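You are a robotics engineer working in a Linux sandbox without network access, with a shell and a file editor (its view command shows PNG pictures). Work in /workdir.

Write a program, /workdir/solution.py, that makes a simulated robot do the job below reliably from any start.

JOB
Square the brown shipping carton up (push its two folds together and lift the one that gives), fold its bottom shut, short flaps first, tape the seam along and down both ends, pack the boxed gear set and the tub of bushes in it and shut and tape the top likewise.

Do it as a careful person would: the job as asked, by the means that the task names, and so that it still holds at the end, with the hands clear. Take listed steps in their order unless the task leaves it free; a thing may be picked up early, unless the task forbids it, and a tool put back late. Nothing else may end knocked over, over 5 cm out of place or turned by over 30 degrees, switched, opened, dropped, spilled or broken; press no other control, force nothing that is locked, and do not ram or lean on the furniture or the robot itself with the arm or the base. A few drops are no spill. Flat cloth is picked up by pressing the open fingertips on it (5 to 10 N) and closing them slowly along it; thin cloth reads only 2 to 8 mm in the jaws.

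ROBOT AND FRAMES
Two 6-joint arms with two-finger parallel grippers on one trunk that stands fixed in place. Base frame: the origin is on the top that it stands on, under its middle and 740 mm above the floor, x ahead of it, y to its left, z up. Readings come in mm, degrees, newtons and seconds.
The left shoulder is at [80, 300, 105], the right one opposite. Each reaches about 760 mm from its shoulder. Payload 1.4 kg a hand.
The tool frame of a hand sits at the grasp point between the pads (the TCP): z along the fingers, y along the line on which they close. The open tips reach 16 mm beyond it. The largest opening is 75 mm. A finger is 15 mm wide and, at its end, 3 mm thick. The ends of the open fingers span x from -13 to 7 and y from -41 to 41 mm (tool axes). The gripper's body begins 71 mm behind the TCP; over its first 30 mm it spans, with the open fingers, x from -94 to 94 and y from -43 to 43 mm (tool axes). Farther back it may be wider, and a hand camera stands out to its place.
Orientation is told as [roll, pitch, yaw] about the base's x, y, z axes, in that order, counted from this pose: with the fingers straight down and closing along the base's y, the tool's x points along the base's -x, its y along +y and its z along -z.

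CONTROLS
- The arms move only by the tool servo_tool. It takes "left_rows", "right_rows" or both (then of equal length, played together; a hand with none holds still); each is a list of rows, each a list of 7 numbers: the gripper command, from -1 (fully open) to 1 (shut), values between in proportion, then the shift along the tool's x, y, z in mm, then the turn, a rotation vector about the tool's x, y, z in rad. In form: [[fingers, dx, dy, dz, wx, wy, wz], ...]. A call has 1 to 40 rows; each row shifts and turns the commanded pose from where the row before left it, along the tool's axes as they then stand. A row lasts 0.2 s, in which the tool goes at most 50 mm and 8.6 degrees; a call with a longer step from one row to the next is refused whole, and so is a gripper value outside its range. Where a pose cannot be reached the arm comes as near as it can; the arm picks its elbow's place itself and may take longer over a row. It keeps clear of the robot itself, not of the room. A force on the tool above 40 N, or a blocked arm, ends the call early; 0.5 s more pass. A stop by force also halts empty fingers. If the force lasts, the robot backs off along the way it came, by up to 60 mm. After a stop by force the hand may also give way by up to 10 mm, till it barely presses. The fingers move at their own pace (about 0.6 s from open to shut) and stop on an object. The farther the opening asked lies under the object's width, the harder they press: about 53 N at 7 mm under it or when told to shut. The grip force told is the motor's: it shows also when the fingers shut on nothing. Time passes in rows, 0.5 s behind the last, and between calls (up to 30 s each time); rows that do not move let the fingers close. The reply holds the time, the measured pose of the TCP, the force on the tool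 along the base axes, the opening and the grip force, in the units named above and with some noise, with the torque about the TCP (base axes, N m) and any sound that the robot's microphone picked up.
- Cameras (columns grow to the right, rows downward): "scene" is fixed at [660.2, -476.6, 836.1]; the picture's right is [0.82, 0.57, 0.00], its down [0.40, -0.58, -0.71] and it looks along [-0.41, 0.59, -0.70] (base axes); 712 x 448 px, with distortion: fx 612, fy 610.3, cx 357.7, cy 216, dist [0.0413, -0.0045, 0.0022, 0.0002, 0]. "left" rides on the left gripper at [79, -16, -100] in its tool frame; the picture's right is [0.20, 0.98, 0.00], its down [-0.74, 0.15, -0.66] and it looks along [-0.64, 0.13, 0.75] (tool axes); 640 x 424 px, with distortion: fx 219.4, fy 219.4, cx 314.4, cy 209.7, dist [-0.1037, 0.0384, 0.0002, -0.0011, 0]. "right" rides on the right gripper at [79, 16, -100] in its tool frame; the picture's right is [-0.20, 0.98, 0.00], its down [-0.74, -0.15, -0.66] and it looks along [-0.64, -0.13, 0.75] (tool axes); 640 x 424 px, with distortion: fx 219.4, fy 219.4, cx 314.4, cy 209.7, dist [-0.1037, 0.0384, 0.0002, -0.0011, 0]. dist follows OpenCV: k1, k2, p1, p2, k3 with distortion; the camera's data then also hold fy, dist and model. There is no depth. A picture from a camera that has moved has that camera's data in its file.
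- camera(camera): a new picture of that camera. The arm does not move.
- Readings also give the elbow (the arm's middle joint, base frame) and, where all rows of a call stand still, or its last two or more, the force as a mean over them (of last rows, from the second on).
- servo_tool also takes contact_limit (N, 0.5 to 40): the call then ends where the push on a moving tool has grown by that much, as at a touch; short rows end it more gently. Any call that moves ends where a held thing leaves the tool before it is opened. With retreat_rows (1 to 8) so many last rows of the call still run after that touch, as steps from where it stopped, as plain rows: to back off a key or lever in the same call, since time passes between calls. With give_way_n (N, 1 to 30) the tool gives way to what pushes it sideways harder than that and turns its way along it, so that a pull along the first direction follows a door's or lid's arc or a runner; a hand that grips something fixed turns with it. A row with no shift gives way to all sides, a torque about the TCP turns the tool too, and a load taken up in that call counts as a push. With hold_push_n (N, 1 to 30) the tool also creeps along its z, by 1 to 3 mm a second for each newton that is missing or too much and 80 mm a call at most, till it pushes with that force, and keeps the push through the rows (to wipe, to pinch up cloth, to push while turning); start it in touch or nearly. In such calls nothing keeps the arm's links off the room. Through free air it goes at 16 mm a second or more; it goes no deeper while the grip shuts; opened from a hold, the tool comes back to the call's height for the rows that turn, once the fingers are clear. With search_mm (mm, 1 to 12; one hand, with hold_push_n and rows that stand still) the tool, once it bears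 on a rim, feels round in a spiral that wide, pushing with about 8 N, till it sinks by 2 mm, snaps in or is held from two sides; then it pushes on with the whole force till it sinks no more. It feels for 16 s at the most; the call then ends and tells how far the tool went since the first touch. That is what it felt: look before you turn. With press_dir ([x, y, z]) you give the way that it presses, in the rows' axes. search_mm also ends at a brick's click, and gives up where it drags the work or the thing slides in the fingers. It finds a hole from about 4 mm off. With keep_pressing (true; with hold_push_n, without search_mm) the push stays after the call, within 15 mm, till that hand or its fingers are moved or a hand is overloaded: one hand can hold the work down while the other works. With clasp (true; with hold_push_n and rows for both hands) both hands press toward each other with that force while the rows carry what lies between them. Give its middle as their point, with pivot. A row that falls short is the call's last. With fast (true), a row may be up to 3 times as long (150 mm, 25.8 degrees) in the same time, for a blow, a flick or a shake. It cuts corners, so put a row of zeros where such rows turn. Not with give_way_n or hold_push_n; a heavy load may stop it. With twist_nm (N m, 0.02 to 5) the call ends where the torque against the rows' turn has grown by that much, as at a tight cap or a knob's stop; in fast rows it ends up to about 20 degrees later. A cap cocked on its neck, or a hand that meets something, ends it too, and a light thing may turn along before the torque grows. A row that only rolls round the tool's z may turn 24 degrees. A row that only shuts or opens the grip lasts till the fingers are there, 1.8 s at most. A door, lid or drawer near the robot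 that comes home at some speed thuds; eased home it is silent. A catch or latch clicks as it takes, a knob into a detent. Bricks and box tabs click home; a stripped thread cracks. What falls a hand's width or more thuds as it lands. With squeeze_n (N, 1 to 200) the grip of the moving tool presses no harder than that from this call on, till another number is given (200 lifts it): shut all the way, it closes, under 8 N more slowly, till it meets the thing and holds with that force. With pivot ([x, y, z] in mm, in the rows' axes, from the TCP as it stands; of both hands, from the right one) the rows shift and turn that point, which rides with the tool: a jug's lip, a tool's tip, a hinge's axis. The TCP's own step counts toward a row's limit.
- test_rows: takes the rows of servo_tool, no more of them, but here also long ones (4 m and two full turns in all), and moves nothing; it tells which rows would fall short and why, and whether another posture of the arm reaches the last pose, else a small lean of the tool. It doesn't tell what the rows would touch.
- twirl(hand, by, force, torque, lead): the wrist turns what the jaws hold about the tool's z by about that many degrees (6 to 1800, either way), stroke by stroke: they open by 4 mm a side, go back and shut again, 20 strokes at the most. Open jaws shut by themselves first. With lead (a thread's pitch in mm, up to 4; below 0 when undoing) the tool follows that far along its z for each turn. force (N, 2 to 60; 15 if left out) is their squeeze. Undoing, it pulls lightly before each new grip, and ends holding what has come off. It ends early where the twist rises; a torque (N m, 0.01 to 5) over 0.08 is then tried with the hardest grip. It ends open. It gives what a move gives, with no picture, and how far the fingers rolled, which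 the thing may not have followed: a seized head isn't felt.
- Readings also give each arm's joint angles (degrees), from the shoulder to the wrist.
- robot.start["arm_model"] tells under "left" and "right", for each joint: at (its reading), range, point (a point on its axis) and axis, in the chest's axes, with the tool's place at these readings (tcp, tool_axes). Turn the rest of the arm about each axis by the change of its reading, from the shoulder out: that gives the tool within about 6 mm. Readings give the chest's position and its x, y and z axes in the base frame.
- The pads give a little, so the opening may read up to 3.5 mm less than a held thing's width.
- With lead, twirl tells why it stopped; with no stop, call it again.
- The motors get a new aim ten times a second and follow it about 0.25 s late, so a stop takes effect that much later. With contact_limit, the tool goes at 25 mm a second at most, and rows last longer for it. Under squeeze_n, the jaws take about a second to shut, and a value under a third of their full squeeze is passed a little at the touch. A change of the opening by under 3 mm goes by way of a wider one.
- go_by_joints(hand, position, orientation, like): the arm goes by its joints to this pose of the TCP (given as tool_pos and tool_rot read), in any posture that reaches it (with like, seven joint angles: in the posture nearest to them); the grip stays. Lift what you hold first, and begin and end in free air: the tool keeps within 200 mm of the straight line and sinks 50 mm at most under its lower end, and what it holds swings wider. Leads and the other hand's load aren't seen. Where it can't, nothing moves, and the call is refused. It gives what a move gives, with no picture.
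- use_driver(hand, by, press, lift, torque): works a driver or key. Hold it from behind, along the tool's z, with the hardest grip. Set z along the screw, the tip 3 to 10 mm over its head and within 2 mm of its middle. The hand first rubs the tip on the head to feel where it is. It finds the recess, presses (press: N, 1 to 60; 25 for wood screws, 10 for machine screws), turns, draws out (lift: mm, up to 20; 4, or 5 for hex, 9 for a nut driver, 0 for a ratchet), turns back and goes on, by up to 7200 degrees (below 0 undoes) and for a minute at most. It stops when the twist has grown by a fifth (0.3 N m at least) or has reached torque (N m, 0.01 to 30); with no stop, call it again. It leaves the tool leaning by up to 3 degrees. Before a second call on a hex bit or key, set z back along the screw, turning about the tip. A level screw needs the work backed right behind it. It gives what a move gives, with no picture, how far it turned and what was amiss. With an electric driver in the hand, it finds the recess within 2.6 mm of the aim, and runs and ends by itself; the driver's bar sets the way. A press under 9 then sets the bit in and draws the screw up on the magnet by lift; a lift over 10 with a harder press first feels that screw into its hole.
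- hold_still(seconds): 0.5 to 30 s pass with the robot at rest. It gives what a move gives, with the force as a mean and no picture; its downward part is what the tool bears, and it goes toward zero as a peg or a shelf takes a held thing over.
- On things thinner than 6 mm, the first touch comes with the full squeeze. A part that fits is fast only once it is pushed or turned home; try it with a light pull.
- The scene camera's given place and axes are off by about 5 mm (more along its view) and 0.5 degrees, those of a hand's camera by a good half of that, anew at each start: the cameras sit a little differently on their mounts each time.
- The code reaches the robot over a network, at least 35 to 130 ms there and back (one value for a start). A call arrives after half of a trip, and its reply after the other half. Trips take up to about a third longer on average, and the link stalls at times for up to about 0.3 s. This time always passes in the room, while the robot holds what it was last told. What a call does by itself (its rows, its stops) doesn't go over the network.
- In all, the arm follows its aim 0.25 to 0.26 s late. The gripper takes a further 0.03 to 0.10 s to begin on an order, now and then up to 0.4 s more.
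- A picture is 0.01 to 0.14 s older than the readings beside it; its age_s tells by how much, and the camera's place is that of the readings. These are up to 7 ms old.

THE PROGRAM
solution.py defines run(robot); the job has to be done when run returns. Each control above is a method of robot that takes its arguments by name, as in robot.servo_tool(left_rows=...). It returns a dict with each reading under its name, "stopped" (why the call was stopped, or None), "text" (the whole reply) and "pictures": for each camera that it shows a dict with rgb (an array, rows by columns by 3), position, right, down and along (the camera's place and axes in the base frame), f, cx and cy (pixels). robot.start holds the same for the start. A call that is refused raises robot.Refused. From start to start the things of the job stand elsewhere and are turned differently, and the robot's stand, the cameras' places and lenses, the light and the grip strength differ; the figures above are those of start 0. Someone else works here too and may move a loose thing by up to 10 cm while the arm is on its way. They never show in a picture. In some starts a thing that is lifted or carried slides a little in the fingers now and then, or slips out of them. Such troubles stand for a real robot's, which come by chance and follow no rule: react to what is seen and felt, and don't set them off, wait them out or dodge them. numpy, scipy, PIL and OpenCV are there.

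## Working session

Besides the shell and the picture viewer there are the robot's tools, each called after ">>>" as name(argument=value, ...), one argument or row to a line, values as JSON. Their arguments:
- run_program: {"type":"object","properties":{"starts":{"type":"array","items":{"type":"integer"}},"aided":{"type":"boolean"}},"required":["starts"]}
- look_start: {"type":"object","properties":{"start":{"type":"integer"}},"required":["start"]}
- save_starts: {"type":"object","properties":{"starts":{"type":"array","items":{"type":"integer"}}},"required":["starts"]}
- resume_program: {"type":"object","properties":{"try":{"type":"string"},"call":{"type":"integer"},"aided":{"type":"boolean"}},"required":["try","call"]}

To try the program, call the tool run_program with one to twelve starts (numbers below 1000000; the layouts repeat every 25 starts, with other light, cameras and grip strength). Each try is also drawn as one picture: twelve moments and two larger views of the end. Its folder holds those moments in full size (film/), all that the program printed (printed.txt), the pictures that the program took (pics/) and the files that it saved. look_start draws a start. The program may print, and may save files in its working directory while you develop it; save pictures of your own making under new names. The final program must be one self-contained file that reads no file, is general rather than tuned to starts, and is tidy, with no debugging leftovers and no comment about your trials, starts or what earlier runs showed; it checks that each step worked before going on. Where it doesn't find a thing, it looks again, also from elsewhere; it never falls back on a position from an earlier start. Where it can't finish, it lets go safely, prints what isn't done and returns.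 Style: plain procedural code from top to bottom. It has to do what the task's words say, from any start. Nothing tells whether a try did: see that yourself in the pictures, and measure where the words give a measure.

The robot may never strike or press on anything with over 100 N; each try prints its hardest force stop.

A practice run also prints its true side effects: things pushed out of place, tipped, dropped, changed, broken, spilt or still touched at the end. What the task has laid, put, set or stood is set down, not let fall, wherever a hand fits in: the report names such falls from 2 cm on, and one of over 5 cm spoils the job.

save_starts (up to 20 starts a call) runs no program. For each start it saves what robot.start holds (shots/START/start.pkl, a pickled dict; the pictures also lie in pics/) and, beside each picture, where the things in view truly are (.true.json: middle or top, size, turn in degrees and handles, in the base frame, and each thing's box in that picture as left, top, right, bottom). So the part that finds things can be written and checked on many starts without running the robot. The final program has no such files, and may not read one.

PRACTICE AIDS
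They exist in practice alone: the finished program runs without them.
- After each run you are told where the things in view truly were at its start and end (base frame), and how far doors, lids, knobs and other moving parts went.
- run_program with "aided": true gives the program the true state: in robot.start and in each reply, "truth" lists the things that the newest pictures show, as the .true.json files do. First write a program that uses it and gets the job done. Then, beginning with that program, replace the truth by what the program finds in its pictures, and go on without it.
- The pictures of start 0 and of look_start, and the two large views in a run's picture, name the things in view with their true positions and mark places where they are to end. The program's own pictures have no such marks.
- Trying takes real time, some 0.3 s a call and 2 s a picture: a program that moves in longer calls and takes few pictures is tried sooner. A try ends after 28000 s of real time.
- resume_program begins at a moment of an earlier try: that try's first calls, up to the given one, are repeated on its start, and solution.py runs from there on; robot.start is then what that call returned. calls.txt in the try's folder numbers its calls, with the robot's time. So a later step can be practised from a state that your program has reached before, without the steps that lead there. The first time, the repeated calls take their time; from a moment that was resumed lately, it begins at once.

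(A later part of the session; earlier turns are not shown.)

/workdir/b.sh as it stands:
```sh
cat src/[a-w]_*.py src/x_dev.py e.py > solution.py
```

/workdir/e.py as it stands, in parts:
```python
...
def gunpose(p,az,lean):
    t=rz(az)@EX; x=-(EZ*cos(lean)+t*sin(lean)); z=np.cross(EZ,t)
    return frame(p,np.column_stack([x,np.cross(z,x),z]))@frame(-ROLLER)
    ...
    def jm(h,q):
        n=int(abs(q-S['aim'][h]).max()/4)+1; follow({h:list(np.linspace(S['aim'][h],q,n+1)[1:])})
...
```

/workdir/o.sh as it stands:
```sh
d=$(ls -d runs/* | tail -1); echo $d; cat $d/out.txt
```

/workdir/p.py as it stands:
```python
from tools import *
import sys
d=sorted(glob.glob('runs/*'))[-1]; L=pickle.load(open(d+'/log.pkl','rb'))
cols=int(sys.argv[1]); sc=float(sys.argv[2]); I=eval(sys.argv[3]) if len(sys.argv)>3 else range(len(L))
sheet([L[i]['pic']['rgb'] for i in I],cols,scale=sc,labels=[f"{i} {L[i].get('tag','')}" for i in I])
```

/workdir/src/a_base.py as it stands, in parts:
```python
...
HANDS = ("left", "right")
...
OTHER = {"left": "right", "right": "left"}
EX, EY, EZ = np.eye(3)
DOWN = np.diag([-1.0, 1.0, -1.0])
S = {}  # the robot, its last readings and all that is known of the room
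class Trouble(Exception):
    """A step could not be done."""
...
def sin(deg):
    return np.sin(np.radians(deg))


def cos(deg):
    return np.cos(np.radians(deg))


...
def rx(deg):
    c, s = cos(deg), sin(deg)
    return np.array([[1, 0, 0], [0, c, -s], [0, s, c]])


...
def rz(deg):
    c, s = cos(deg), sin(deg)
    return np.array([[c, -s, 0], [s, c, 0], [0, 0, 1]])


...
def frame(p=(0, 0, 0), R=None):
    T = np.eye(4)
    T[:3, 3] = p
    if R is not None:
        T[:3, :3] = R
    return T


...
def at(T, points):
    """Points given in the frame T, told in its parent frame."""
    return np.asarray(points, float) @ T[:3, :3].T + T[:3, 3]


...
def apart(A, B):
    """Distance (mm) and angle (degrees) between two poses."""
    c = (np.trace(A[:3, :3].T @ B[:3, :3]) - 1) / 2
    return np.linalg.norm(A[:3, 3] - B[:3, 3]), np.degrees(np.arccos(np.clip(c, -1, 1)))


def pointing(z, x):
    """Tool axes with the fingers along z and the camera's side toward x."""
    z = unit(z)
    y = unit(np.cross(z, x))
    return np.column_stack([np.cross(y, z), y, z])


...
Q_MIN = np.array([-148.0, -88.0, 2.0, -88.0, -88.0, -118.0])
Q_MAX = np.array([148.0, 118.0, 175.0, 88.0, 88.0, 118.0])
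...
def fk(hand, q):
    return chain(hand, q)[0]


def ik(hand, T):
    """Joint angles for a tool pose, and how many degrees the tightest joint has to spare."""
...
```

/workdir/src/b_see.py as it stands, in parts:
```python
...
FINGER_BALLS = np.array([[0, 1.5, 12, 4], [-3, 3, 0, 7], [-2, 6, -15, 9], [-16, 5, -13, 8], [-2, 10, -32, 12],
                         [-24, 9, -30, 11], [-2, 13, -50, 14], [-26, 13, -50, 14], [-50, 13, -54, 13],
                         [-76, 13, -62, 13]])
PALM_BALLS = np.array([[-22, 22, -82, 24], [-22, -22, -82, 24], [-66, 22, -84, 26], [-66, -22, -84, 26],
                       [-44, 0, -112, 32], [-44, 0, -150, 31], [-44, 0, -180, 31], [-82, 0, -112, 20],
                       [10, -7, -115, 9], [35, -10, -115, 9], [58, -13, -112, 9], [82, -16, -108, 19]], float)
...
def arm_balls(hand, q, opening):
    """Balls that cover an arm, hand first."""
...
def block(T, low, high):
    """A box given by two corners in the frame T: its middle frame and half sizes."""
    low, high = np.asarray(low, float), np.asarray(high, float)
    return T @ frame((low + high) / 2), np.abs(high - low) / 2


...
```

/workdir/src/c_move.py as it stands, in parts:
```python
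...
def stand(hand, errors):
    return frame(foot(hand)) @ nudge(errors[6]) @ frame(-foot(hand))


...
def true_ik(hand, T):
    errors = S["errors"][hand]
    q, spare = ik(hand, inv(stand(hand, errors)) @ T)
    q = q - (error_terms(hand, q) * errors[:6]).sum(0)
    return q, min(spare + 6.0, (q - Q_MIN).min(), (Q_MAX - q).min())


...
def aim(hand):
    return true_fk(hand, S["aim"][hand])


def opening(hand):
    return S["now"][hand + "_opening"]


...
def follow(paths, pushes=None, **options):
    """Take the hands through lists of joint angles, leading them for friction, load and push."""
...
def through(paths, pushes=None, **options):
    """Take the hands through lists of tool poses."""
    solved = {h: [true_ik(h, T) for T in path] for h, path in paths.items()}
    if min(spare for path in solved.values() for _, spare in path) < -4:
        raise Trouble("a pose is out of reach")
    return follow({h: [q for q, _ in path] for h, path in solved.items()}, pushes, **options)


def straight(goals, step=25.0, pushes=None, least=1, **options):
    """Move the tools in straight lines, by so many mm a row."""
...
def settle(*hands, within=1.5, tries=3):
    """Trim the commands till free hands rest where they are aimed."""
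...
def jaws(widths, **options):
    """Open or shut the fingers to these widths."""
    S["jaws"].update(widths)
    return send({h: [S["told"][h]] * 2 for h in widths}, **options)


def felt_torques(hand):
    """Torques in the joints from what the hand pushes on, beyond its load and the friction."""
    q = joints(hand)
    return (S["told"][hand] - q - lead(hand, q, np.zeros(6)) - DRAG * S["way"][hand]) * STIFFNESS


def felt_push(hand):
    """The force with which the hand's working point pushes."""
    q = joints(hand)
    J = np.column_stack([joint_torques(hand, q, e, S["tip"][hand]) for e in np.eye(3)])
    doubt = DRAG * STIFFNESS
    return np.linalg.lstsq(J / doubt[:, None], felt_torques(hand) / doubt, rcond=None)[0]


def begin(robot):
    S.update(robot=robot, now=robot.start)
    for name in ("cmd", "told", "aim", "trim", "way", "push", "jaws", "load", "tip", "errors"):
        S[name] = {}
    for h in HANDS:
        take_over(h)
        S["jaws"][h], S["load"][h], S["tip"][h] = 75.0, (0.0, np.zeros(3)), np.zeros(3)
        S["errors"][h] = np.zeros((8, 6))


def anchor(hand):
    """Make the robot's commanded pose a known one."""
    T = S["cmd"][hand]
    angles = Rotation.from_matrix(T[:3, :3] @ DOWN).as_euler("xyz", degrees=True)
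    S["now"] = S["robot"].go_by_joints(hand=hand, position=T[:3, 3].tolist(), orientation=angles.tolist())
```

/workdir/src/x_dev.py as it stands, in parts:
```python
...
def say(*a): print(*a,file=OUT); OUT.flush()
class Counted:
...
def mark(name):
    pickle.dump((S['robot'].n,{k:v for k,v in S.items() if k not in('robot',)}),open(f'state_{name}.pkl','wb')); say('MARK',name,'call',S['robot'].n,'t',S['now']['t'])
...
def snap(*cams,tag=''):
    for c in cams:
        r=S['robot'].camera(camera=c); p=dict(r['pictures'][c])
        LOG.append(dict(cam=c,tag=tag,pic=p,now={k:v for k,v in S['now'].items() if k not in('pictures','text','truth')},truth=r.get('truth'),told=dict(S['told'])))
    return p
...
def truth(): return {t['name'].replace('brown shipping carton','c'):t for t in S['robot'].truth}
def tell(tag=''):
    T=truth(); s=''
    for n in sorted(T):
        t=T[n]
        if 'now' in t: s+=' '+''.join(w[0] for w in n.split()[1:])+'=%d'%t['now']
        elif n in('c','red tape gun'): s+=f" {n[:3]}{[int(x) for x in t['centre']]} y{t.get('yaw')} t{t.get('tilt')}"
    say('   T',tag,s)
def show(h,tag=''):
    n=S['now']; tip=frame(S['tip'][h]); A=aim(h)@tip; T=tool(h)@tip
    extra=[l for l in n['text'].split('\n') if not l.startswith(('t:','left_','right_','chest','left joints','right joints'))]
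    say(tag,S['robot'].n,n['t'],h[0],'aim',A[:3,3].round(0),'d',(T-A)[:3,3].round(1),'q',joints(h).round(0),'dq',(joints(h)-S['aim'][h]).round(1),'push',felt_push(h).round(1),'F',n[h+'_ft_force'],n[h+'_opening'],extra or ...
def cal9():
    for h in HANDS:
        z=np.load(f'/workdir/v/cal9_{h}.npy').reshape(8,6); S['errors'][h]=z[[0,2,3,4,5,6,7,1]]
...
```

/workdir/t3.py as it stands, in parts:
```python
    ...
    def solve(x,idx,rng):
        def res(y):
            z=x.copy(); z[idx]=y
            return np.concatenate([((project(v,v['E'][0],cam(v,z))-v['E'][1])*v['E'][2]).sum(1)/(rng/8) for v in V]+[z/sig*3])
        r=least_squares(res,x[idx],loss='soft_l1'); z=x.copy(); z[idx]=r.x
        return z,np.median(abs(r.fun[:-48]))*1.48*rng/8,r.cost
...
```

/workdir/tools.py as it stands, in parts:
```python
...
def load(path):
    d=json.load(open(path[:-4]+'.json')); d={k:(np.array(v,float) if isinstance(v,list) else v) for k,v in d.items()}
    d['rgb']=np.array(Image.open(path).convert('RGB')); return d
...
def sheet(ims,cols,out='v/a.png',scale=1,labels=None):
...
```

View /workdir/v/a.png

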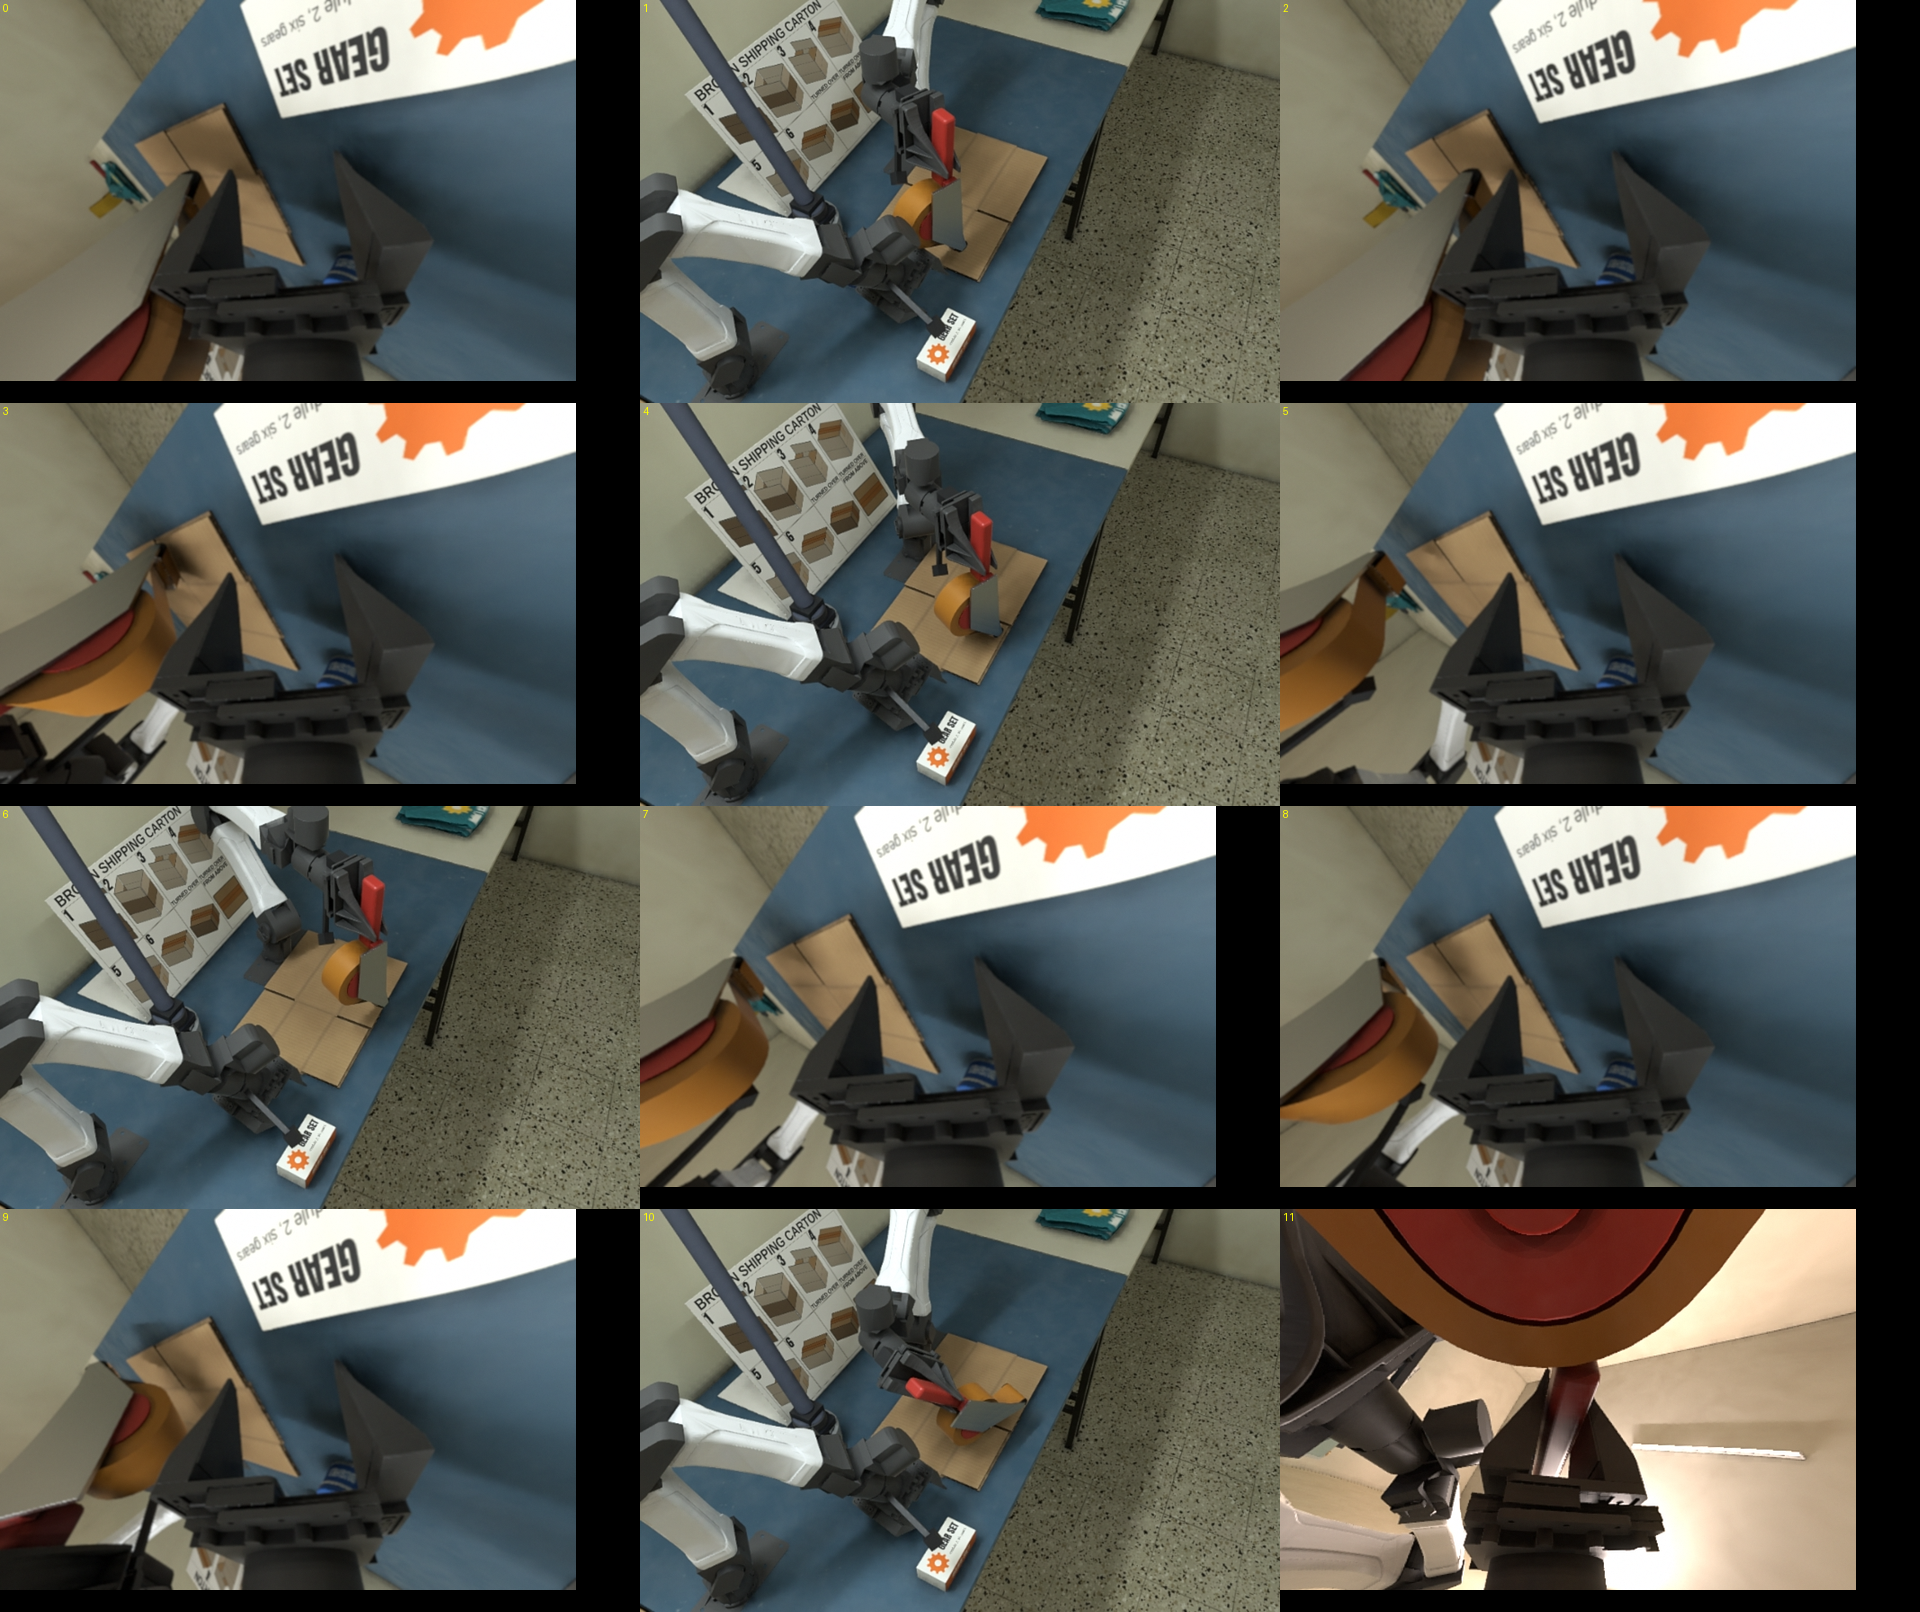

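```bash
cd /workdir; python3 - <<'EOF'
s=open('e.py').read()
i=s.index("    az=65")
s=s[:i]+'''    az=65; t=rz(az)@EX; p0=np.array([270,60,23.])
    P=lambda s,z,lean:gunpose(p0+s*t+z*EZ,az,lean)@grip
    jm(h,np.array([30,-10,80,50,0,0.]))
    l=20
    jm(h,true_ik(h,P(0,100,l))[0]); show(h); tell()
    jm('right',true_ik('right',frame([290,-10,170],pointing([.5,.8,-.0],[0,0,-1])@rz(-100)))[0]); show('right')
    straight({h:P(0,15,l)},10); settle(h); show(h); tell()
    straight({h:P(0,0,l)},5); show(h)
    straight({h:P(0,0,l)},5,{h:[0,0,-14]},3); show(h)
    straight({h:P(0,0,l)},5,None,5); show(h)
    for s in (15,30,45,60,75,90):
        straight({h:P(s,0,l)},5); show(h); tell()
    snap('right','scene')
    straight({h:P(90,0,l)},5,{h:[0,0,0]},3); show(h)
    for z in (15,30,45):
        straight({h:P(90+z,z,l)},5); show(h); tell()
    snap('right','scene'); mark('span')
'''
open('e.py','w').write(s)
EOF
sh b.sh
```

```text
(no output)
```

>>> resume_program(
  try="006_start9",
  call=20,
  aided=true,
)

```text
start 9: the program ran to its end; ended at 58 s after 24 calls; force stops 0; side effects: order gun is still touched; picture: runs/008_start9/film.png
truly, at the start (base frame, mm): brown shipping carton middle [215.0, 140.0, 2.0], turned 90.0 degrees; boxed gear set middle [346.0, -104.0, 18.0], turned 88.0 degrees; brown shipping carton inside top [257.0, 140.0, 79.0], turned 90.0 degrees; tub of bushes middle [132.0, -51.0, 19.0], turned 80.0 degrees; brown shipping carton back bottom flap middle [301.0, 290.0, 11.0], turned to 0.0 degrees (shut 90.0, open 0.0); blue plug middle [325.0, -444.0, 7.0], turned -90.0 degrees; brown shipping carton back wall middle [215.0, 290.0, 11.0], turned to 178.0 degrees (shut 90.0, open 0.0); brown shipping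 carton front bottom flap middle [301.0, 140.0, 2.0], turned to 0.0 degrees (shut 90.0, open 0.0); brown shipping carton left bottom flap middle [297.0, 110.0, 8.0], turned to 0.0 degrees (shut 90.0, open 0.0); blue plug middle [325.0, -496.0, 7.0], turned -90.0 degrees; brown shipping carton left wall middle [215.0, 110.0, 8.0], turned to 2.0 degrees (shut 90.0, open 0.0); brown shipping carton back top flap middle [129.0, 290.0, 11.0], turned to 0.0 degrees (shut 90.0, open 0.0); blue motor lead middle [201.0, -470.0, 3.0]; brown shipping carton front top flap middle [129.0, 140.0, 2.0], turned to 0.0 degrees (shut 90.0, open 0.0); brown shipping carton left top flap middle [133.0, 110.0, 8.0], turned to 0.0 degrees (shut 90.0, open 0.0); red tape gun middle [186.0, 541.0, 29.0], turned -170.0 degrees
truly, at the end (base frame, mm): brown shipping carton middle [215.0, 140.0, 2.0], turned 90.0 degrees; boxed gear set middle [346.0, -104.0, 18.0], turned 88.0 degrees; brown shipping carton inside top [257.0, 140.0, 79.0], turned 90.0 degrees; tub of bushes middle [132.0, -51.0, 19.0], turned 80.0 degrees; red tape gun middle [321.0, 191.0, 204.0], turned -133.0 degrees; brown shipping carton left bottom flap middle [297.0, 110.0, 8.0], turned to 0.3 degrees (shut 90.0, open 0.0); brown shipping carton left wall middle [215.0, 110.0, 8.0], turned to 2.0 degrees (shut 90.0, open 0.0); brown shipping carton front bottom flap middle [301.0, 140.0, 2.0], turned to 0.1 degrees (shut 90.0, open 0.0); brown shipping carton left top flap middle [133.0, 110.0, 8.0], turned to 0.0 degrees (shut 90.0, open 0.0); brown shipping carton back bottom flap middle [301.0, 290.0, 11.0], turned to 0.0 degrees (shut 90.0, open 0.0); brown shipping carton front top flap middle [129.0, 140.0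, 2.0], turned to -0.0 degrees (shut 90.0, open 0.0); brown shipping carton right bottom flap middle [297.0, 320.0, 4.0], turned to -0.0 degrees (shut 90.0, open 0.0); brown shipping carton back wall middle [215.0, 290.0, 11.0], turned to 178.0 degrees (shut 90.0, open 0.0); brown shipping carton right wall middle [215.0, 320.0, 4.0], turned to 2.0 degrees (shut 90.0, open 0.0); brown shipping carton back top flap middle [129.0, 290.0, 11.0], turned to 0.0 degrees (shut 90.0, open 0.0)
truly, parts that move: brown shipping carton back bottom flap turns from 90 (shut) to 0 (open) degrees: 0 at the start, 0 to 0 on the way, 0 at the end; brown shipping carton back wall turns from 90 (shut) to 0 (open) degrees: 178 at the start, 178 to 178 on the way, 178 at the end; brown shipping carton front bottom flap turns from 90 (shut) to 0 (open) degrees: 0 at the start, 0 to 0.1 on the way, 0.1 at the end; brown shipping carton left bottom flap turns from 90 (shut) to 0 (open) degrees: 0 at the start, 0 to 0.3 on the way, 0.3 at the end; brown shipping carton left wall turns from 90 (shut) to 0 (open) degrees: 2 at the start, 2 to 2 on the way, 2 at the end; brown shipping carton back top flap turns from 90 (shut) to 0 (open) degrees: 0 at the start, 0 to 0 on the way, 0 at the end; brown shipping carton front top flap turns from 90 (shut) to 0 (open) degrees: 0 at the start, 0 to 0 on the way, -0 at the end; brown shipping carton left top flap turns from 90 (shut) to 0 (open) degrees: 0 at the start, 0 to 0 on the way, 0 at the end
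The robot stopped short: stopped in row 6 (left hand): the arm was blocked; the commanded pose is now the measured one
```

```bash
cd /workdir; sh o.sh | sed 's/ [a-z]*=[0-9]*//g'; python3 p.py 2 .8
```

```text
runs/008_start9
 22 25.3 l aim [270.  60. 123.] d [0.2 2.4 0.6] q [-47. -44. 132.   3.  22. -27.] dq [ 0.4 -0.1 -0.4  0.6 -0.7 -0. ] push [ 0.8 -0.8 -0.7] F [2.3, -1.0, -0.1] 21.8 
   T   c[215, 140, 2] y90.0 t0 red[271, 67, 268] y-109.0 t92
 23 33.5 r aim [290. -10. 170.] d [ 2.3 -4.2 -1.7] q [  61.  -12.  166.  -65.   -6. -103.] dq [ 0.2 -0.7  0.1  1.2 -1.5  0.3] push [4.1 5.1 1. ] F [2.5, 1.9, 0.5] 75.1 
 27 38.3 l aim [270.  60.  38.] d [ 1.6 -0.2  2.5] q [-48. -48. 153. -15.  23. -27.] dq [ 0.  -0.5  0.1 -0.3 -0.  -0.1] push [-0.  -0.4 -0.9] F [2.2, -0.3, -6.8] 21.7 
   T   c[215, 140, 2] y90.0 t0 red[263, 71, 183] y-126.0 t87
 28 39.9 l aim [270.  60.  23.] d [ 2.7 -1.6  5.6] q [-49. -48. 156. -19.  24. -27.] dq [-0.2 -0.7  0.  -0.7  0.3 -0. ] push [ 0.4 -1.  -1.8] F [-0.3, 0.5, -0.6] 21.7 
 29 42.2 l aim [274.  60.  26.] d [0. 0. 0.] q [-49. -47. 157. -20.  23. -26.] dq [0. 0. 0. 0. 0. 0.] push [ 0.3 -0.6 -4.9] F [-2.2, 1.0, 1.4] 21.7 ['stops so far: 1', 'stopped in row 6 (left hand): the arm was blocked; the commanded pose is now the measured one']
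 30 44.0 l aim [270.  60.  23.] d [ 2.9 -5.3  4.9] q [-49. -47. 156. -20.  24. -26.] dq [-0.5  0.3  0.  -1.9  0.3  0.4] push [-0.7  0.2 -0.5] F [-1.5, 3.1, -4.9] 21.7 ['stops so far: 1']
 31 45.1 l aim [276.  74.  23.] d [ 3.6 -2.6  5.8] q [-44. -49. 156. -18.  18. -26.] dq [-0.4  0.2 -0.5 -0.9  0.6  0.5] push [-0.4 -0.1 -0.4] F [0.6, -3.3, -1.4] 21.7 ['stops so far: 1']
   T   c[215, 140, 2] y90.0 t0 red[270, 83, 171] y-125.0 t88
 32 46.3 l aim [283.  87.  23.] d [ 4.  -4.4  7.3] q [-38. -50. 157. -17.  13. -26.] dq [-1.   0.1 -0.4 -1.2  1.1  0.5] push [-1.2  0.8  0.6] F [-0.1, -4.4, -1.3] 21.7 ['stops so far: 1']
   T   c[215, 140, 2] y90.0 t0 red[276, 95, 172] y-125.0 t88
 33 47.5 l aim [289. 101.  23.] d [ 5.1 -2.9  7.1] q [-32. -51. 157. -17.   7. -26.] dq [-0.9 -0.1 -0.3 -1.3  1.   0.7] push [-1.5  0.8  0.8] F [0.8, -3.5, -0.7] 21.7 ['stops so far: 1']
   T   c[215, 140, 2] y90.0 t0 red[283, 109, 172] y-124.0 t88
 34 48.7 l aim [295. 114.  23.] d [ 6.3 -1.5  7.7] q [-26. -52. 157. -16.   1. -25.] dq [-0.8 -0.1 -0.4 -1.2  0.9  1. ] push [-1.6  0.7  0.9] F [1.4, -2.5, -1.1] 21.7 ['stops so far: 1']
   T   c[215, 140, 2] y90.0 t0 red[290, 123, 173] y-124.0 t88
 35 49.9 l aim [302. 128.  23.] d [7.9 0.4 8.1] q [-20. -51. 157. -17.  -6. -25.] dq [-0.4 -0.2 -0.4 -1.3  0.4  1.2] push [-0.7 -0.4 -0.4] F [-1.2, -2.1, -1.5] 21.7 ['stops so far: 1']
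   T   c[215, 140, 2] y90.0 t0 red[297, 138, 173] y-124.0 t88
 36 51.3 l aim [308. 142.  23.] d [10.1 -1.1  8.8] q [-14. -50. 157. -18. -12. -25.] dq [-0.6  0.2 -0.4 -2.2  0.3  1.2] push [-3.1  1.9  2. ] F [-2.6, -1.2, -2.2] 21.7 ['stops so far: 1']
   T   c[215, 140, 2] y90.0 t0 red[304, 150, 173] y-123.0 t89
 39 52.6 l aim [308. 142.  23.] d [ 9.9 -1.3  8.8] q [-14. -50. 157. -18. -12. -25.] dq [-0.6  0.2 -0.4 -2.2  0.2  1.2] push [-3.   1.8  1.9] F [-0.7, -0.8, -2.3] 21.7 ['stops so far: 1']
 40 54.2 l aim [314. 155.  38.] d [ 1.   3.2 -5. ] q [ -9. -49. 154. -14. -17. -24.] dq [-1.2  0.4  0.1 -0.   1.   1.8] push [-5.   3.9  6.8] F [-2.6, -0.7, -8.5] 21.7 ['stops so far: 1']
   T   c[215, 140, 2] y90.0 t0 red[308, 165, 174] y-132.0 t86
 41 55.8 l aim [321. 169.  53.] d [ 0.4  3.5 -4.8] q [ -4. -47. 150. -11. -22. -24.] dq [-1.   0.5 -0.2  0.5  0.8  1.9] push [-4.1  3.1  6.1] F [-2.9, -1.6, -8.3] 21.7 ['stops so far: 1']
   T   c[215, 140, 2] y90.0 t0 red[315, 179, 190] y-132.0 t86
 42 57.4 l aim [327. 182.  68.] d [-0.3  2.5 -5.4] q [  1. -45. 146.  -9. -26. -24.] dq [-1.7  0.1 -0.1  0.9  1.7  2.1] push [-6.4  5.3  9.4] F [-2.5, -1.5, -8.7] 21.7 ['stops so far: 1']
   T   c[215, 140, 2] y90.0 t0 red[321, 191, 204] y-133.0 t86
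MARK span call 44 t 57.4
```

View /workdir/v/a.png

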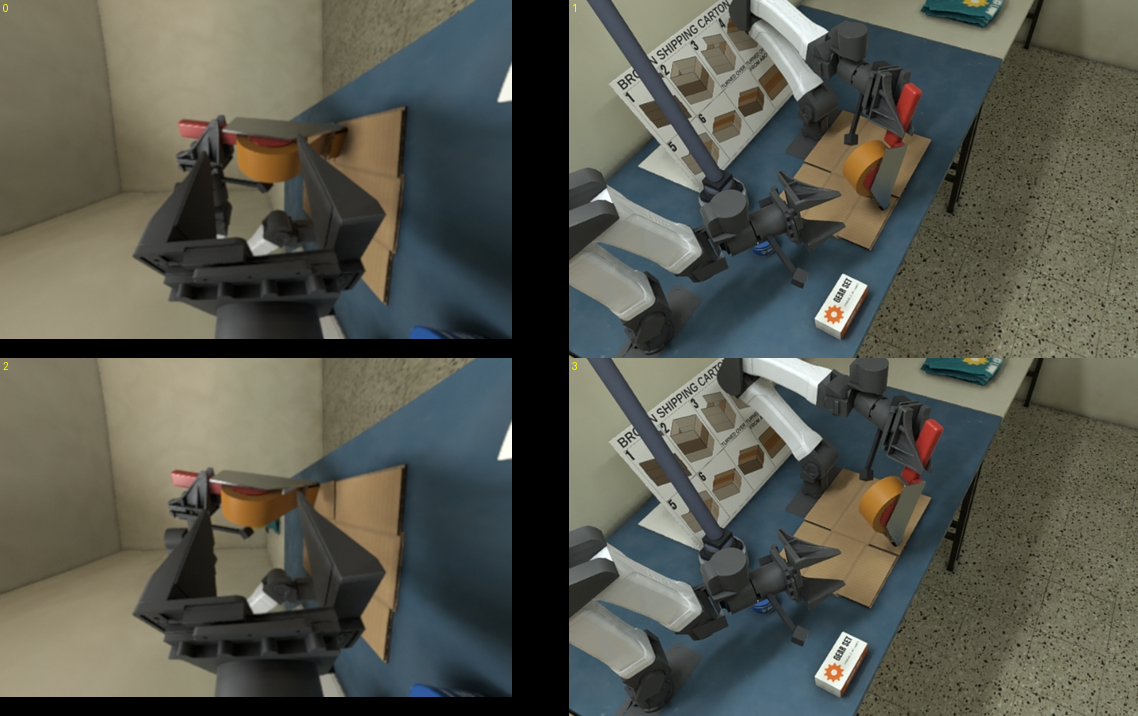

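```bash
cd /workdir; cat > t1.py <<'EOF'
from tools import *
ims=[]
for i in (4,5,6,12,22,24,15,23):
    s=pickle.load(open(f'shots/{i}/start.pkl','rb'))
    if i in (22,5): ims.append(Image.fromarray(s['pictures']['left' if i==22 else 'right']['rgb']).rotate(180))
s=pickle.load(open(f'shots/17/start.pkl','rb'))
ims.append(Image.fromarray(s['pictures']['scene']['rgb']).crop((500,130,700,290)).resize((640,512),Image.LANCZOS).crop((0,0,640,500)))
ims.append(Image.open('runs/003_start9/pics/037_left.png').crop((400,180,640,424)).rotate(180).resize((480,488),Image.LANCZOS))
sheet(ims,2)
EOF
python3 t1.py
```

```text
(no output)
```

View /workdir/v/a.png

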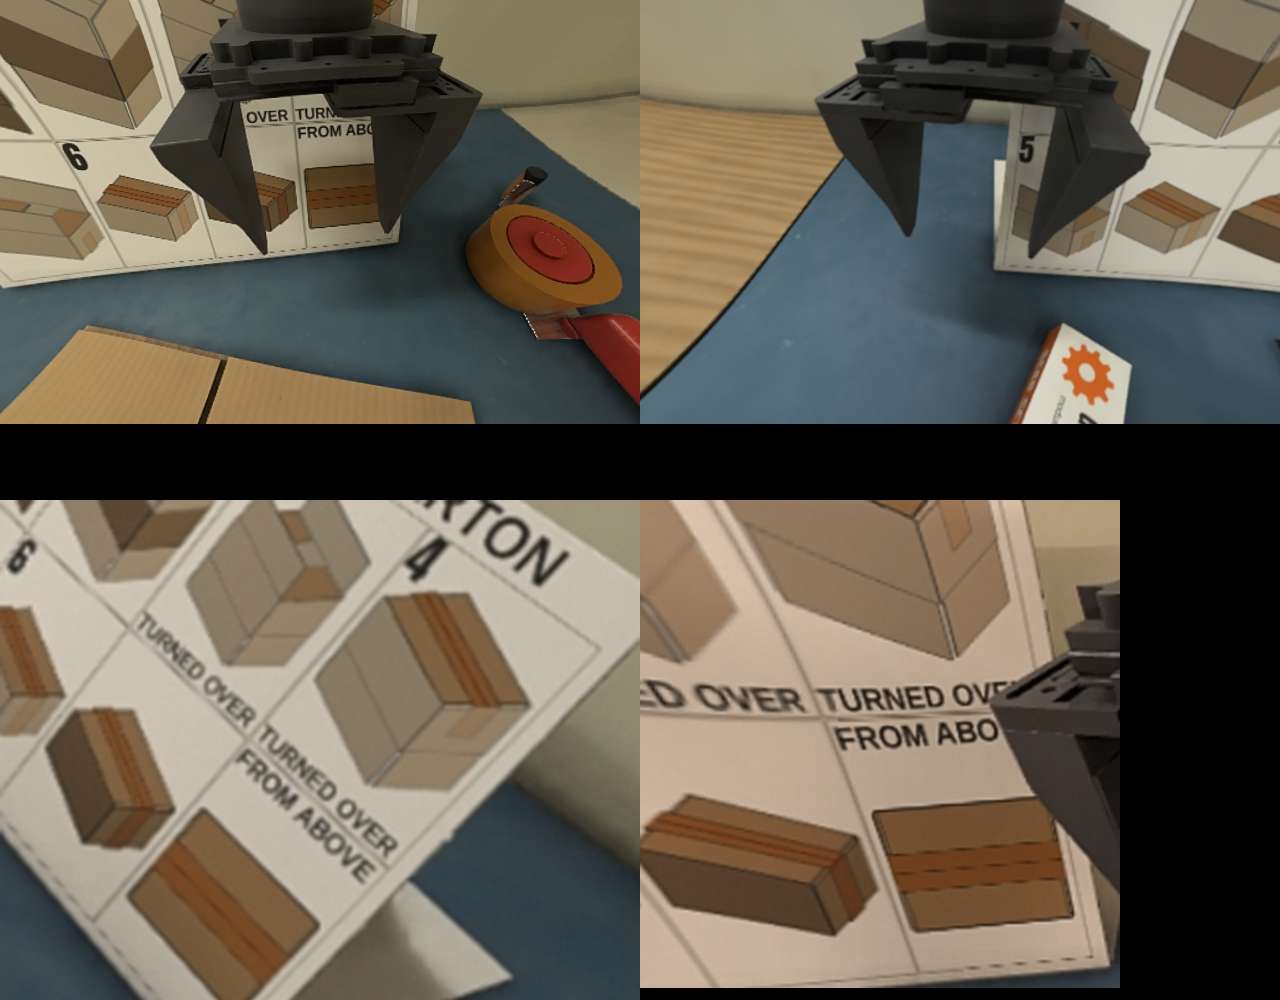

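```bash
cd /workdir; cat > src/d_plan.py <<'EOF'

# ---------------------------------------------------------------- keeping clear

POLE = [block(np.eye(4), [-24, -24, 0], [24, 24, 900]), block(np.eye(4), [-45, -45, 0], [45, 45, 105])]
HAND_BALLS = 2 * len(FINGER_BALLS) + len(PALM_BALLS)
RANDOM = np.random.default_rng(0)


def ball_gap(a, b):
    return (np.linalg.norm(a[:, None, :3] - b[None, :, :3], axis=2) - a[:, None, 3] - b[None, :, 3]).min()


def block_gaps(balls, blocks):
    """For each ball, its distance from the nearest of the boxes."""
    T, half = np.array([b[0] for b in blocks]), np.array([b[1] for b in blocks])
    d = np.abs((balls[None, :, :3] - T[:, None, :3, 3]) @ T[:, :3, :3]) - half[:, None]
    return (np.linalg.norm(np.maximum(d, 0), axis=2) + np.minimum(d.max(2), 0)).min(0) - balls[:, 3]


def body(hand, q, width=None):
    """Balls where an arm truly is, and those of what it holds."""
    errors = S["errors"][hand]
    q, base = q + errors[0], stand(hand, errors)
    balls = arm_balls(hand, q, max(S["jaws"][hand], opening(hand)) if width is None else width)
    balls[:, :3] = at(base, balls[:, :3])
    held = S["held"][hand].copy()
    if len(held):
        held[:, :3] = at(base @ fk(hand, q), held[:, :3])
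    return balls, held


def room(hand, ignore=(), other=None, width=None):
    """A function that tells how many mm an arm at given joint angles keeps from everything."""
    blocks = POLE + [b for name, thing in S["things"].items() if name not in ignore for b in thing]
    mate = np.vstack(body(OTHER[hand], S["aim"][OTHER[hand]] if other is None else other))
    skip = 8 if "table" in ignore else 0

    def gap(q):
        balls, held = body(hand, q, width)
        outer = np.vstack([balls[:HAND_BALLS + 2], held])
        moving = np.vstack([balls[:-3], held])
        low = balls[skip:-3] if skip else moving
        return min(block_gaps(moving, blocks).min(), (low[:, 2] - low[:, 3]).min(), ball_gap(outer, balls[-7:]),
                   ball_gap(np.vstack([balls[HAND_BALLS - 2:HAND_BALLS], held]), balls[-11:-7]),
                   1e3 if "arm" in ignore else ball_gap(moving, mate))

    return gap


def route(hand, start, goal, gap, margin):
    """Joint angles to pass on a free way from start to goal."""
    ends = [(q, gap(q)) for q in (start, goal)]

    def free(a, b):
        t, span = 0.0, np.abs(b - a) @ [8.0, 8.0, 8.0, 5.0, 4.0, 3.0] + 1e-6
        while t < 1:
            q = a + t * (b - a)
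            need = min([margin] + [g - 3 + 0.5 * np.abs(q - end).max() for end, g in ends])
            spare = gap(q) - need
            if spare < 0 or np.abs(ik(hand, fk(hand, q))[0] - q).max() > 1:
                return False
            t += max(spare, 15.0) / span
        return True

    if free(start, goal):
        return [start, goal]
    low = np.array([min(start[0], goal[0]) - 35, -55, 50, -60, -65, -112])
    high = np.array([max(start[0], goal[0]) + 35, 45, 155, 84, 65, 112])
    trees = [[(start, -1)], [(goal, -1)]]
    for k in range(1500):
        tree, facing = trees[k % 2], trees[1 - k % 2]
        target = np.clip(RANDOM.uniform(low, high), Q_MIN + 4, Q_MAX - 4)
        i = int(np.argmin([np.linalg.norm(q - target) for q, _ in tree]))
        new = tree[i][0] + (target - tree[i][0]) * min(1.0, RANDOM.uniform(10, 50) / np.linalg.norm(target - tree[i][0]))
        if not free(new, tree[i][0]):
            continue
        tree.append((new, i))
        j = int(np.argmin([np.linalg.norm(q - new) for q, _ in facing]))
        if free(new, facing[j][0]):
            halves = []
            for nodes, n in ((tree, len(tree) - 1), (facing, j)):
                halves.append([])
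                while n >= 0:
                    halves[-1].append(nodes[n][0])
                    n = nodes[n][1]
            way = halves[k % 2][::-1] + halves[1 - k % 2]
            for _ in range(25):
                a, b = np.sort(RANDOM.uniform(0, len(way) - 1, 2))
                qa, qb = (way[int(t)] + t % 1 * (way[int(t) + 1] - way[int(t)]) for t in (a, b))
                if int(a) < int(b) and free(qa, qb):
                    way = way[:int(a) + 1] + [qa, qb] + way[int(b) + 1:]
            return way
    raise Trouble("the %s arm finds no free way" % hand)


def travel(hand, goal, ignore=(), margin=22.0, pace=1.0):
    """Take a hand through free air to a pose or to joint angles."""
    if np.ndim(goal) == 2:
        goal, spare = true_ik(hand, goal)
        if spare < -3:
            raise Trouble("a pose is out of the %s arm's reach" % hand)
    way = route(hand, S["aim"][hand], goal, room(hand, ignore), margin)
    fine = np.vstack([np.linspace(a, b, int(np.abs(b - a).max() / 3) + 2) for a, b in zip(way, way[1:])])
    poses = [fk(hand, q) for q in fine]
    costs = np.array([apart(a, b) for a, b in zip(poses, poses[1:])]) / [36.0, 7.0]
    rows = np.r_[0, np.cumsum(np.maximum(costs.max(1), np.abs(np.diff(fine, axis=0)).max(1) / 7.0) + 1e-9)] / pace
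    steps = np.r_[0.45, np.ones(int(rows[-1])), 0.45, 0.15]
    marks = np.cumsum(steps) / steps.sum() * rows[-1]
    S["trim"][hand], S["push"][hand] = np.zeros(6), np.zeros(6)
    return follow({hand: np.column_stack([np.interp(marks, rows, column) for column in fine.T])})

EOF
python3 - <<'EOF'
s=open('src/c_move.py').read()
s=s.replace('"tip", "errors"):','"tip", "errors", "held", "things"):').replace('''        S["errors"][h] = np.zeros((8, 6))''','''        S["errors"][h], S["held"][h] = np.zeros((8, 6)), np.zeros((0, 4))''')
s=s.replace('''    return np.linalg.lstsq(J / doubt[:, None], felt_torques(hand) / doubt, rcond=None)[0]''','''    A = J / doubt[:, None]
    return np.linalg.solve(A.T @ A + 0.01 * np.eye(3), A.T @ (felt_torques(hand) / doubt))''')
open('src/c_move.py','w').write(s)
EOF
cat > e.py <<'EOF'
TIP=np.array([0,0,15.])
def tip(p,R): return frame(p,R)@frame(-TIP)
def trial(robot):
    begin(Counted(robot)); cal9()
    for h in HANDS: anchor(h)
    h='right'
    for name,to in (('tub of bushes',frame([-20,-170,18],rz(120)@DOWN)),('boxed gear set',frame([-110,-270,18],rz(178)@DOWN))):
        T=None
        for k in range(2):
            t=truth()[name]; T=frame(t['centre'],rz(88 if 'gear' in name else 70)@DOWN)
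            travel(h,frame([0,0,60])@T); snap(h)
        settle(h); straight({h:T},12); jaws({h:0},squeeze_n=25); show(h)
        straight({h:frame([0,0,60])@T}); show(h); say(felt_torques(h)*1000)
        travel(h,frame([0,0,60])@to); straight({h:to},10); show(h); jaws({h:75},squeeze_n=200); straight({h:frame([0,0,60])@to})
    jaws({'left':0,'right':0})
    for h in HANDS: S['tip'][h]=TIP
    R={'left':rx(-15)@DOWN,'right':rx(15)@DOWN}
    travel('left',tip([215,415,40],R['left'])); travel('right',tip([215,15,40],R['right']))
    straight({'left':tip([215,415,3],R['left']),'right':tip([215,15,3],R['right'])},10); settle(*HANDS); show('left'); show('right')
    straight({'left':tip([215,398,3],R['left']),'right':tip([215,32,3],R['right'])},5,{'left':[0,-2,0],'right':[0,2,0]}); show('left'); show('right'); tell()
    straight({'left':tip([230,258,3],R['left']),'right':tip([230,-108,3],R['right'])},10); show('left'); show('right'); snap('scene'); tell()
    straight({'left':tip([230,275,6],R['left']),'right':tip([230,-125,6],R['right'])},5,{'left':[0,0,0],'right':[0,0,0]}); tell()
    R={'left':rx(-50)@DOWN,'right':rx(55)@DOWN}
    straight({'left':tip([230,275,6],R['left']),'right':tip([230,-125,6],R['right'])}); settle(*HANDS); show('left'); show('right'); snap('scene')
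    mark('flat')
    c=truth()['c']['centre']; x,y=c[0],c[1]
    straight({'left':tip([x,y+253,4],R['left']),'right':tip([x,y-107,4],R['right'])},5,{'left':[0,-3,0],'right':[0,3,-1]}); show('left'); show('right'); tell()
    a0=2
    for a in (10,25,45,70,90,105):
        A=np.arange(a0,a+.1,2.5)[1:]; a0=a
        through({'left':[tip([x,y+105+145*cos(b)+4*sin(b),2+145*sin(b)-4*cos(b)],R['left']) for b in A]},{'left':[0,-3*cos(min(a*1.5,90)),0]}); show('left',a); show('right'); snap('scene'); tell()
    straight({'left':frame([0,130,20])@aim('left')},10); snap('scene'); tell()
    S['robot'].hold_still(seconds=5); tell()
EOF
sh b.sh
```

```text
(no output)
```

>>> run_program(
  starts=[9],
  aided=true,
)

```text
start 9: the program ran to its end; ended at 36 s after 23 calls; force stops 0; side effects: order bushes on the floor; order bushes was dropped, not set down; picture: runs/009_start9/film.png
truly, at the start (base frame, mm): brown shipping carton middle [215.0, 140.0, 2.0], turned 90.0 degrees; boxed gear set middle [346.0, -104.0, 18.0], turned 88.0 degrees; brown shipping carton inside top [257.0, 140.0, 79.0], turned 90.0 degrees; tub of bushes middle [132.0, -51.0, 19.0], turned 80.0 degrees; brown shipping carton back bottom flap middle [301.0, 290.0, 11.0], turned to 0.0 degrees (shut 90.0, open 0.0); blue plug middle [325.0, -444.0, 7.0], turned -90.0 degrees; brown shipping carton back wall middle [215.0, 290.0, 11.0], turned to 178.0 degrees (shut 90.0, open 0.0); brown shipping carton front bottom flap middle [301.0, 140.0, 2.0], turned to 0.0 degrees (shut 90.0, open 0.0); brown shipping carton left bottom flap middle [297.0, 110.0, 8.0], turned to 0.0 degrees (shut 90.0, open 0.0); blue plug middle [325.0, -496.0, 7.0], turned -90.0 degrees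; brown shipping carton left wall middle [215.0, 110.0, 8.0], turned to 2.0 degrees (shut 90.0, open 0.0); brown shipping carton back top flap middle [129.0, 290.0, 11.0], turned to 0.0 degrees (shut 90.0, open 0.0); blue motor lead middle [201.0, -470.0, 3.0]; brown shipping carton front top flap middle [129.0, 140.0, 2.0], turned to 0.0 degrees (shut 90.0, open 0.0); brown shipping carton left top flap middle [133.0, 110.0, 8.0], turned to 0.0 degrees (shut 90.0, open 0.0); red tape gun middle [186.0, 541.0, 29.0], turned -170.0 degrees
truly, at the end (base frame, mm): brown shipping carton middle [215.0, 140.0, 2.0], turned 90.0 degrees; boxed gear set middle [346.0, -104.0, 18.0], turned 88.0 degrees; brown shipping carton inside top [257.0, 140.0, 79.0], turned 90.0 degrees; brown shipping carton back bottom flap middle [301.0, 290.0, 11.0], turned to 0.0 degrees (shut 90.0, open 0.0); brown shipping carton back wall middle [215.0, 290.0, 11.0], turned to 178.0 degrees (shut 90.0, open 0.0); brown shipping carton front bottom flap middle [301.0, 140.0, 2.0], turned to 0.0 degrees (shut 90.0, open 0.0); brown shipping carton left bottom flap middle [297.0, 110.0, 8.0], turned to 0.0 degrees (shut 90.0, open 0.0); brown shipping carton left wall middle [215.0, 110.0, 8.0], turned to 2.0 degrees (shut 90.0, open 0.0); brown shipping carton back top flap middle [129.0, 290.0, 11.0], turned to 0.0 degrees (shut 90.0, open 0.0); brown shipping carton front top flap middle [129.0, 140.0, 2.0], turned to 0.0 degrees (shut 90.0, open 0.0); brown shipping carton left top flap middle [133.0, 110.0, 8.0], turned to 0.0 degrees (shut 90.0, open 0.0); red tape gun middle [186.0, 541.0, 29.0], turned -170.0 degrees
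truly, parts that move: brown shipping carton back bottom flap turns from 90 (shut) to 0 (open) degrees: 0 at the start, 0 to 0 on the way, 0 at the end; brown shipping carton back wall turns from 90 (shut) to 0 (open) degrees: 178 at the start, 178 to 178 on the way, 178 at the end; brown shipping carton front bottom flap turns from 90 (shut) to 0 (open) degrees: 0 at the start, 0 to 0 on the way, 0 at the end; brown shipping carton left bottom flap turns from 90 (shut) to 0 (open) degrees: 0 at the start, 0 to 0 on the way, 0 at the end; brown shipping carton left wall turns from 90 (shut) to 0 (open) degrees: 2 at the start, 2 to 2 on the way, 2 at the end; brown shipping carton back top flap turns from 90 (shut) to 0 (open) degrees: 0 at the start, 0 to 0 on the way, 0 at the end; brown shipping carton front top flap turns from 90 (shut) to 0 (open) degrees: 0 at the start, 0 to 0 on the way, 0 at the end; brown shipping carton left top flap turns from 90 (shut) to 0 (open) degrees: 0 at the start, 0 to 0 on the way, 0 at the end
The robot stopped short: ["right hand out of reach, approached as far as the arm can: row 10 (row 10: the arm would meet the robot's body; short by 29.0 mm and 4.0 degrees)"]
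The robot stopped short: ["right hand out of reach, approached as far as the arm can: row 1 (row 1: the arm would meet the robot's body; short by 16.0 mm and 3.0 degrees)"]
The robot stopped short: ["right hand out of reach, approached as far as the arm can: row 2 (row 2: the arm would meet the robot's body; short by 23.0 mm and 5.0 degrees)"]
The robot stopped short: ["right hand out of reach, approached as far as the arm can: row 1 (row 1: the arm would meet the robot's body; short by 8.0 mm and 4.0 degrees)"]
The robot stopped short: ["right hand out of reach, approached as far as the arm can: row 1 (row 1: the arm would meet the robot's body; short by 29.0 mm and 3.0 degrees)"]
The robot stopped short: ["right hand out of reach, approached as far as the arm can: row 1 (row 1: the arm would meet the robot's body; short by 17.0 mm and 3.0 degrees)"]
The robot stopped short: ['right hand out of reach, approached as far as the arm can: row 16 (row 16: joint 4 at its end (1 is at the shoulder); short by 21.0 mm and 4.0 degrees)']
```

```bash
cd /workdir; sh o.sh | sed 's/ [a-z]*f=0//g; s/ red.*//'; python3 p.py 3 .7 'range(4,len(L))'
```

```text
runs/009_start9
 10 11.6 r aim [132. -51.  19.] d [-0.6  0.9  1.4] q [ 76.  11. 115.  52.  -1.   1.] dq [ 0.2 -0.5  0.2 -0.3  0.2  0.1] push [ 0.4 -0.3  0.1] F [0.9, 0.9, 4.0] 52.1 
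 11 12.8 r aim [132. -51.  79.] d [ 1.5  5.5 -0.7] q [ 75.   8. 105.  65.  -1.   1.] dq [ 0.1  0.2 -0.3 -1.   0.2 -0.1] push [ 0.1 -0.5  2.1] F [-0.6, -0.7, -3.3] 52.1 
[-114.2 -656.3 -170.1  190.9  -38.4    9.9]
 14 25.6 r aim [-111.  -73.  691.] d [0. 0. 0.] q [131. -17.  67.  -9.  -8.  -9.] dq [0. 0. 0. 0. 0. 0.] push [0. 0. 0.] F [-1.1, -2.0, 5.1] 52.1 ["right hand out of reach, approached as far as the arm can: row 1 (row 1: the arm would meet the robot's body; short by 16.0 mm and 3.0 degrees)"]
 22 32.4 r aim [-111.  -64.  648.] d [8.5 3.4 0.9] q [131. -21.  72.  -1. -13.  -8.] dq [ 0.  -0.1  0.  -0.3 -2.8 -0.6] push [-2.1 -0.6  0.4] F [0.4, 1.1, 3.5] 51.8 
 23 36.2 r aim [124. -87. 352.] d [0. 0. 0.] q [ 45. -18.  74.  86.  50. -40.] dq [0. 0. 0. 0. 0. 0.] push [0. 0. 0.] F [-1.0, 0.1, 1.0] 0.7 ['right hand out of reach, approached as far as the arm can: row 16 (row 16: joint 4 at its end (1 is at the shoulder); short by 21.0 mm and 4.0 degrees)']
[0. 0. 0. 0. 0. 0.]
Traceback (most recent call last):
  File "solution.py", line 604, in run
    try: trial(robot)
         ~~~~~^^^^^^^
  File "solution.py", line 620, in trial
    travel(h,frame([0,0,60])@to); straight({h:to},10); show(h); jaws({h:75},squeeze_n=200); straight({h:frame([0,0,60])@to})
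    ~~~~~~^^^^^^^^^^^^^^^^^^^^^^
  File "solution.py", line 556, in travel
    raise Trouble("a pose is out of the %s arm's reach" % hand)
<run_path>.Trouble: a pose is out of the right arm's reach
Traceback (most recent call last):
  File "/workdir/p.py", line 5, in <module>
    sheet([L[i]['pic']['rgb'] for i in I],cols,scale=sc,labels=[f"{i} {L[i].get('tag','')}" for i in I])
    ~~~~~^^^^^^^^^^^^^^^^^^^^^^^^^^^^^^^^^^^^^^^^^^^^^^^^^^^^^^^^^^^^^^^^^^^^^^^^^^^^^^^^^^^^^^^^^^^^^^^
  File "/workdir/tools.py", line 20, in sheet
    w=max(i.width for i in ims); h=max(i.height for i in ims)
ValueError: max() iterable argument is empty
```

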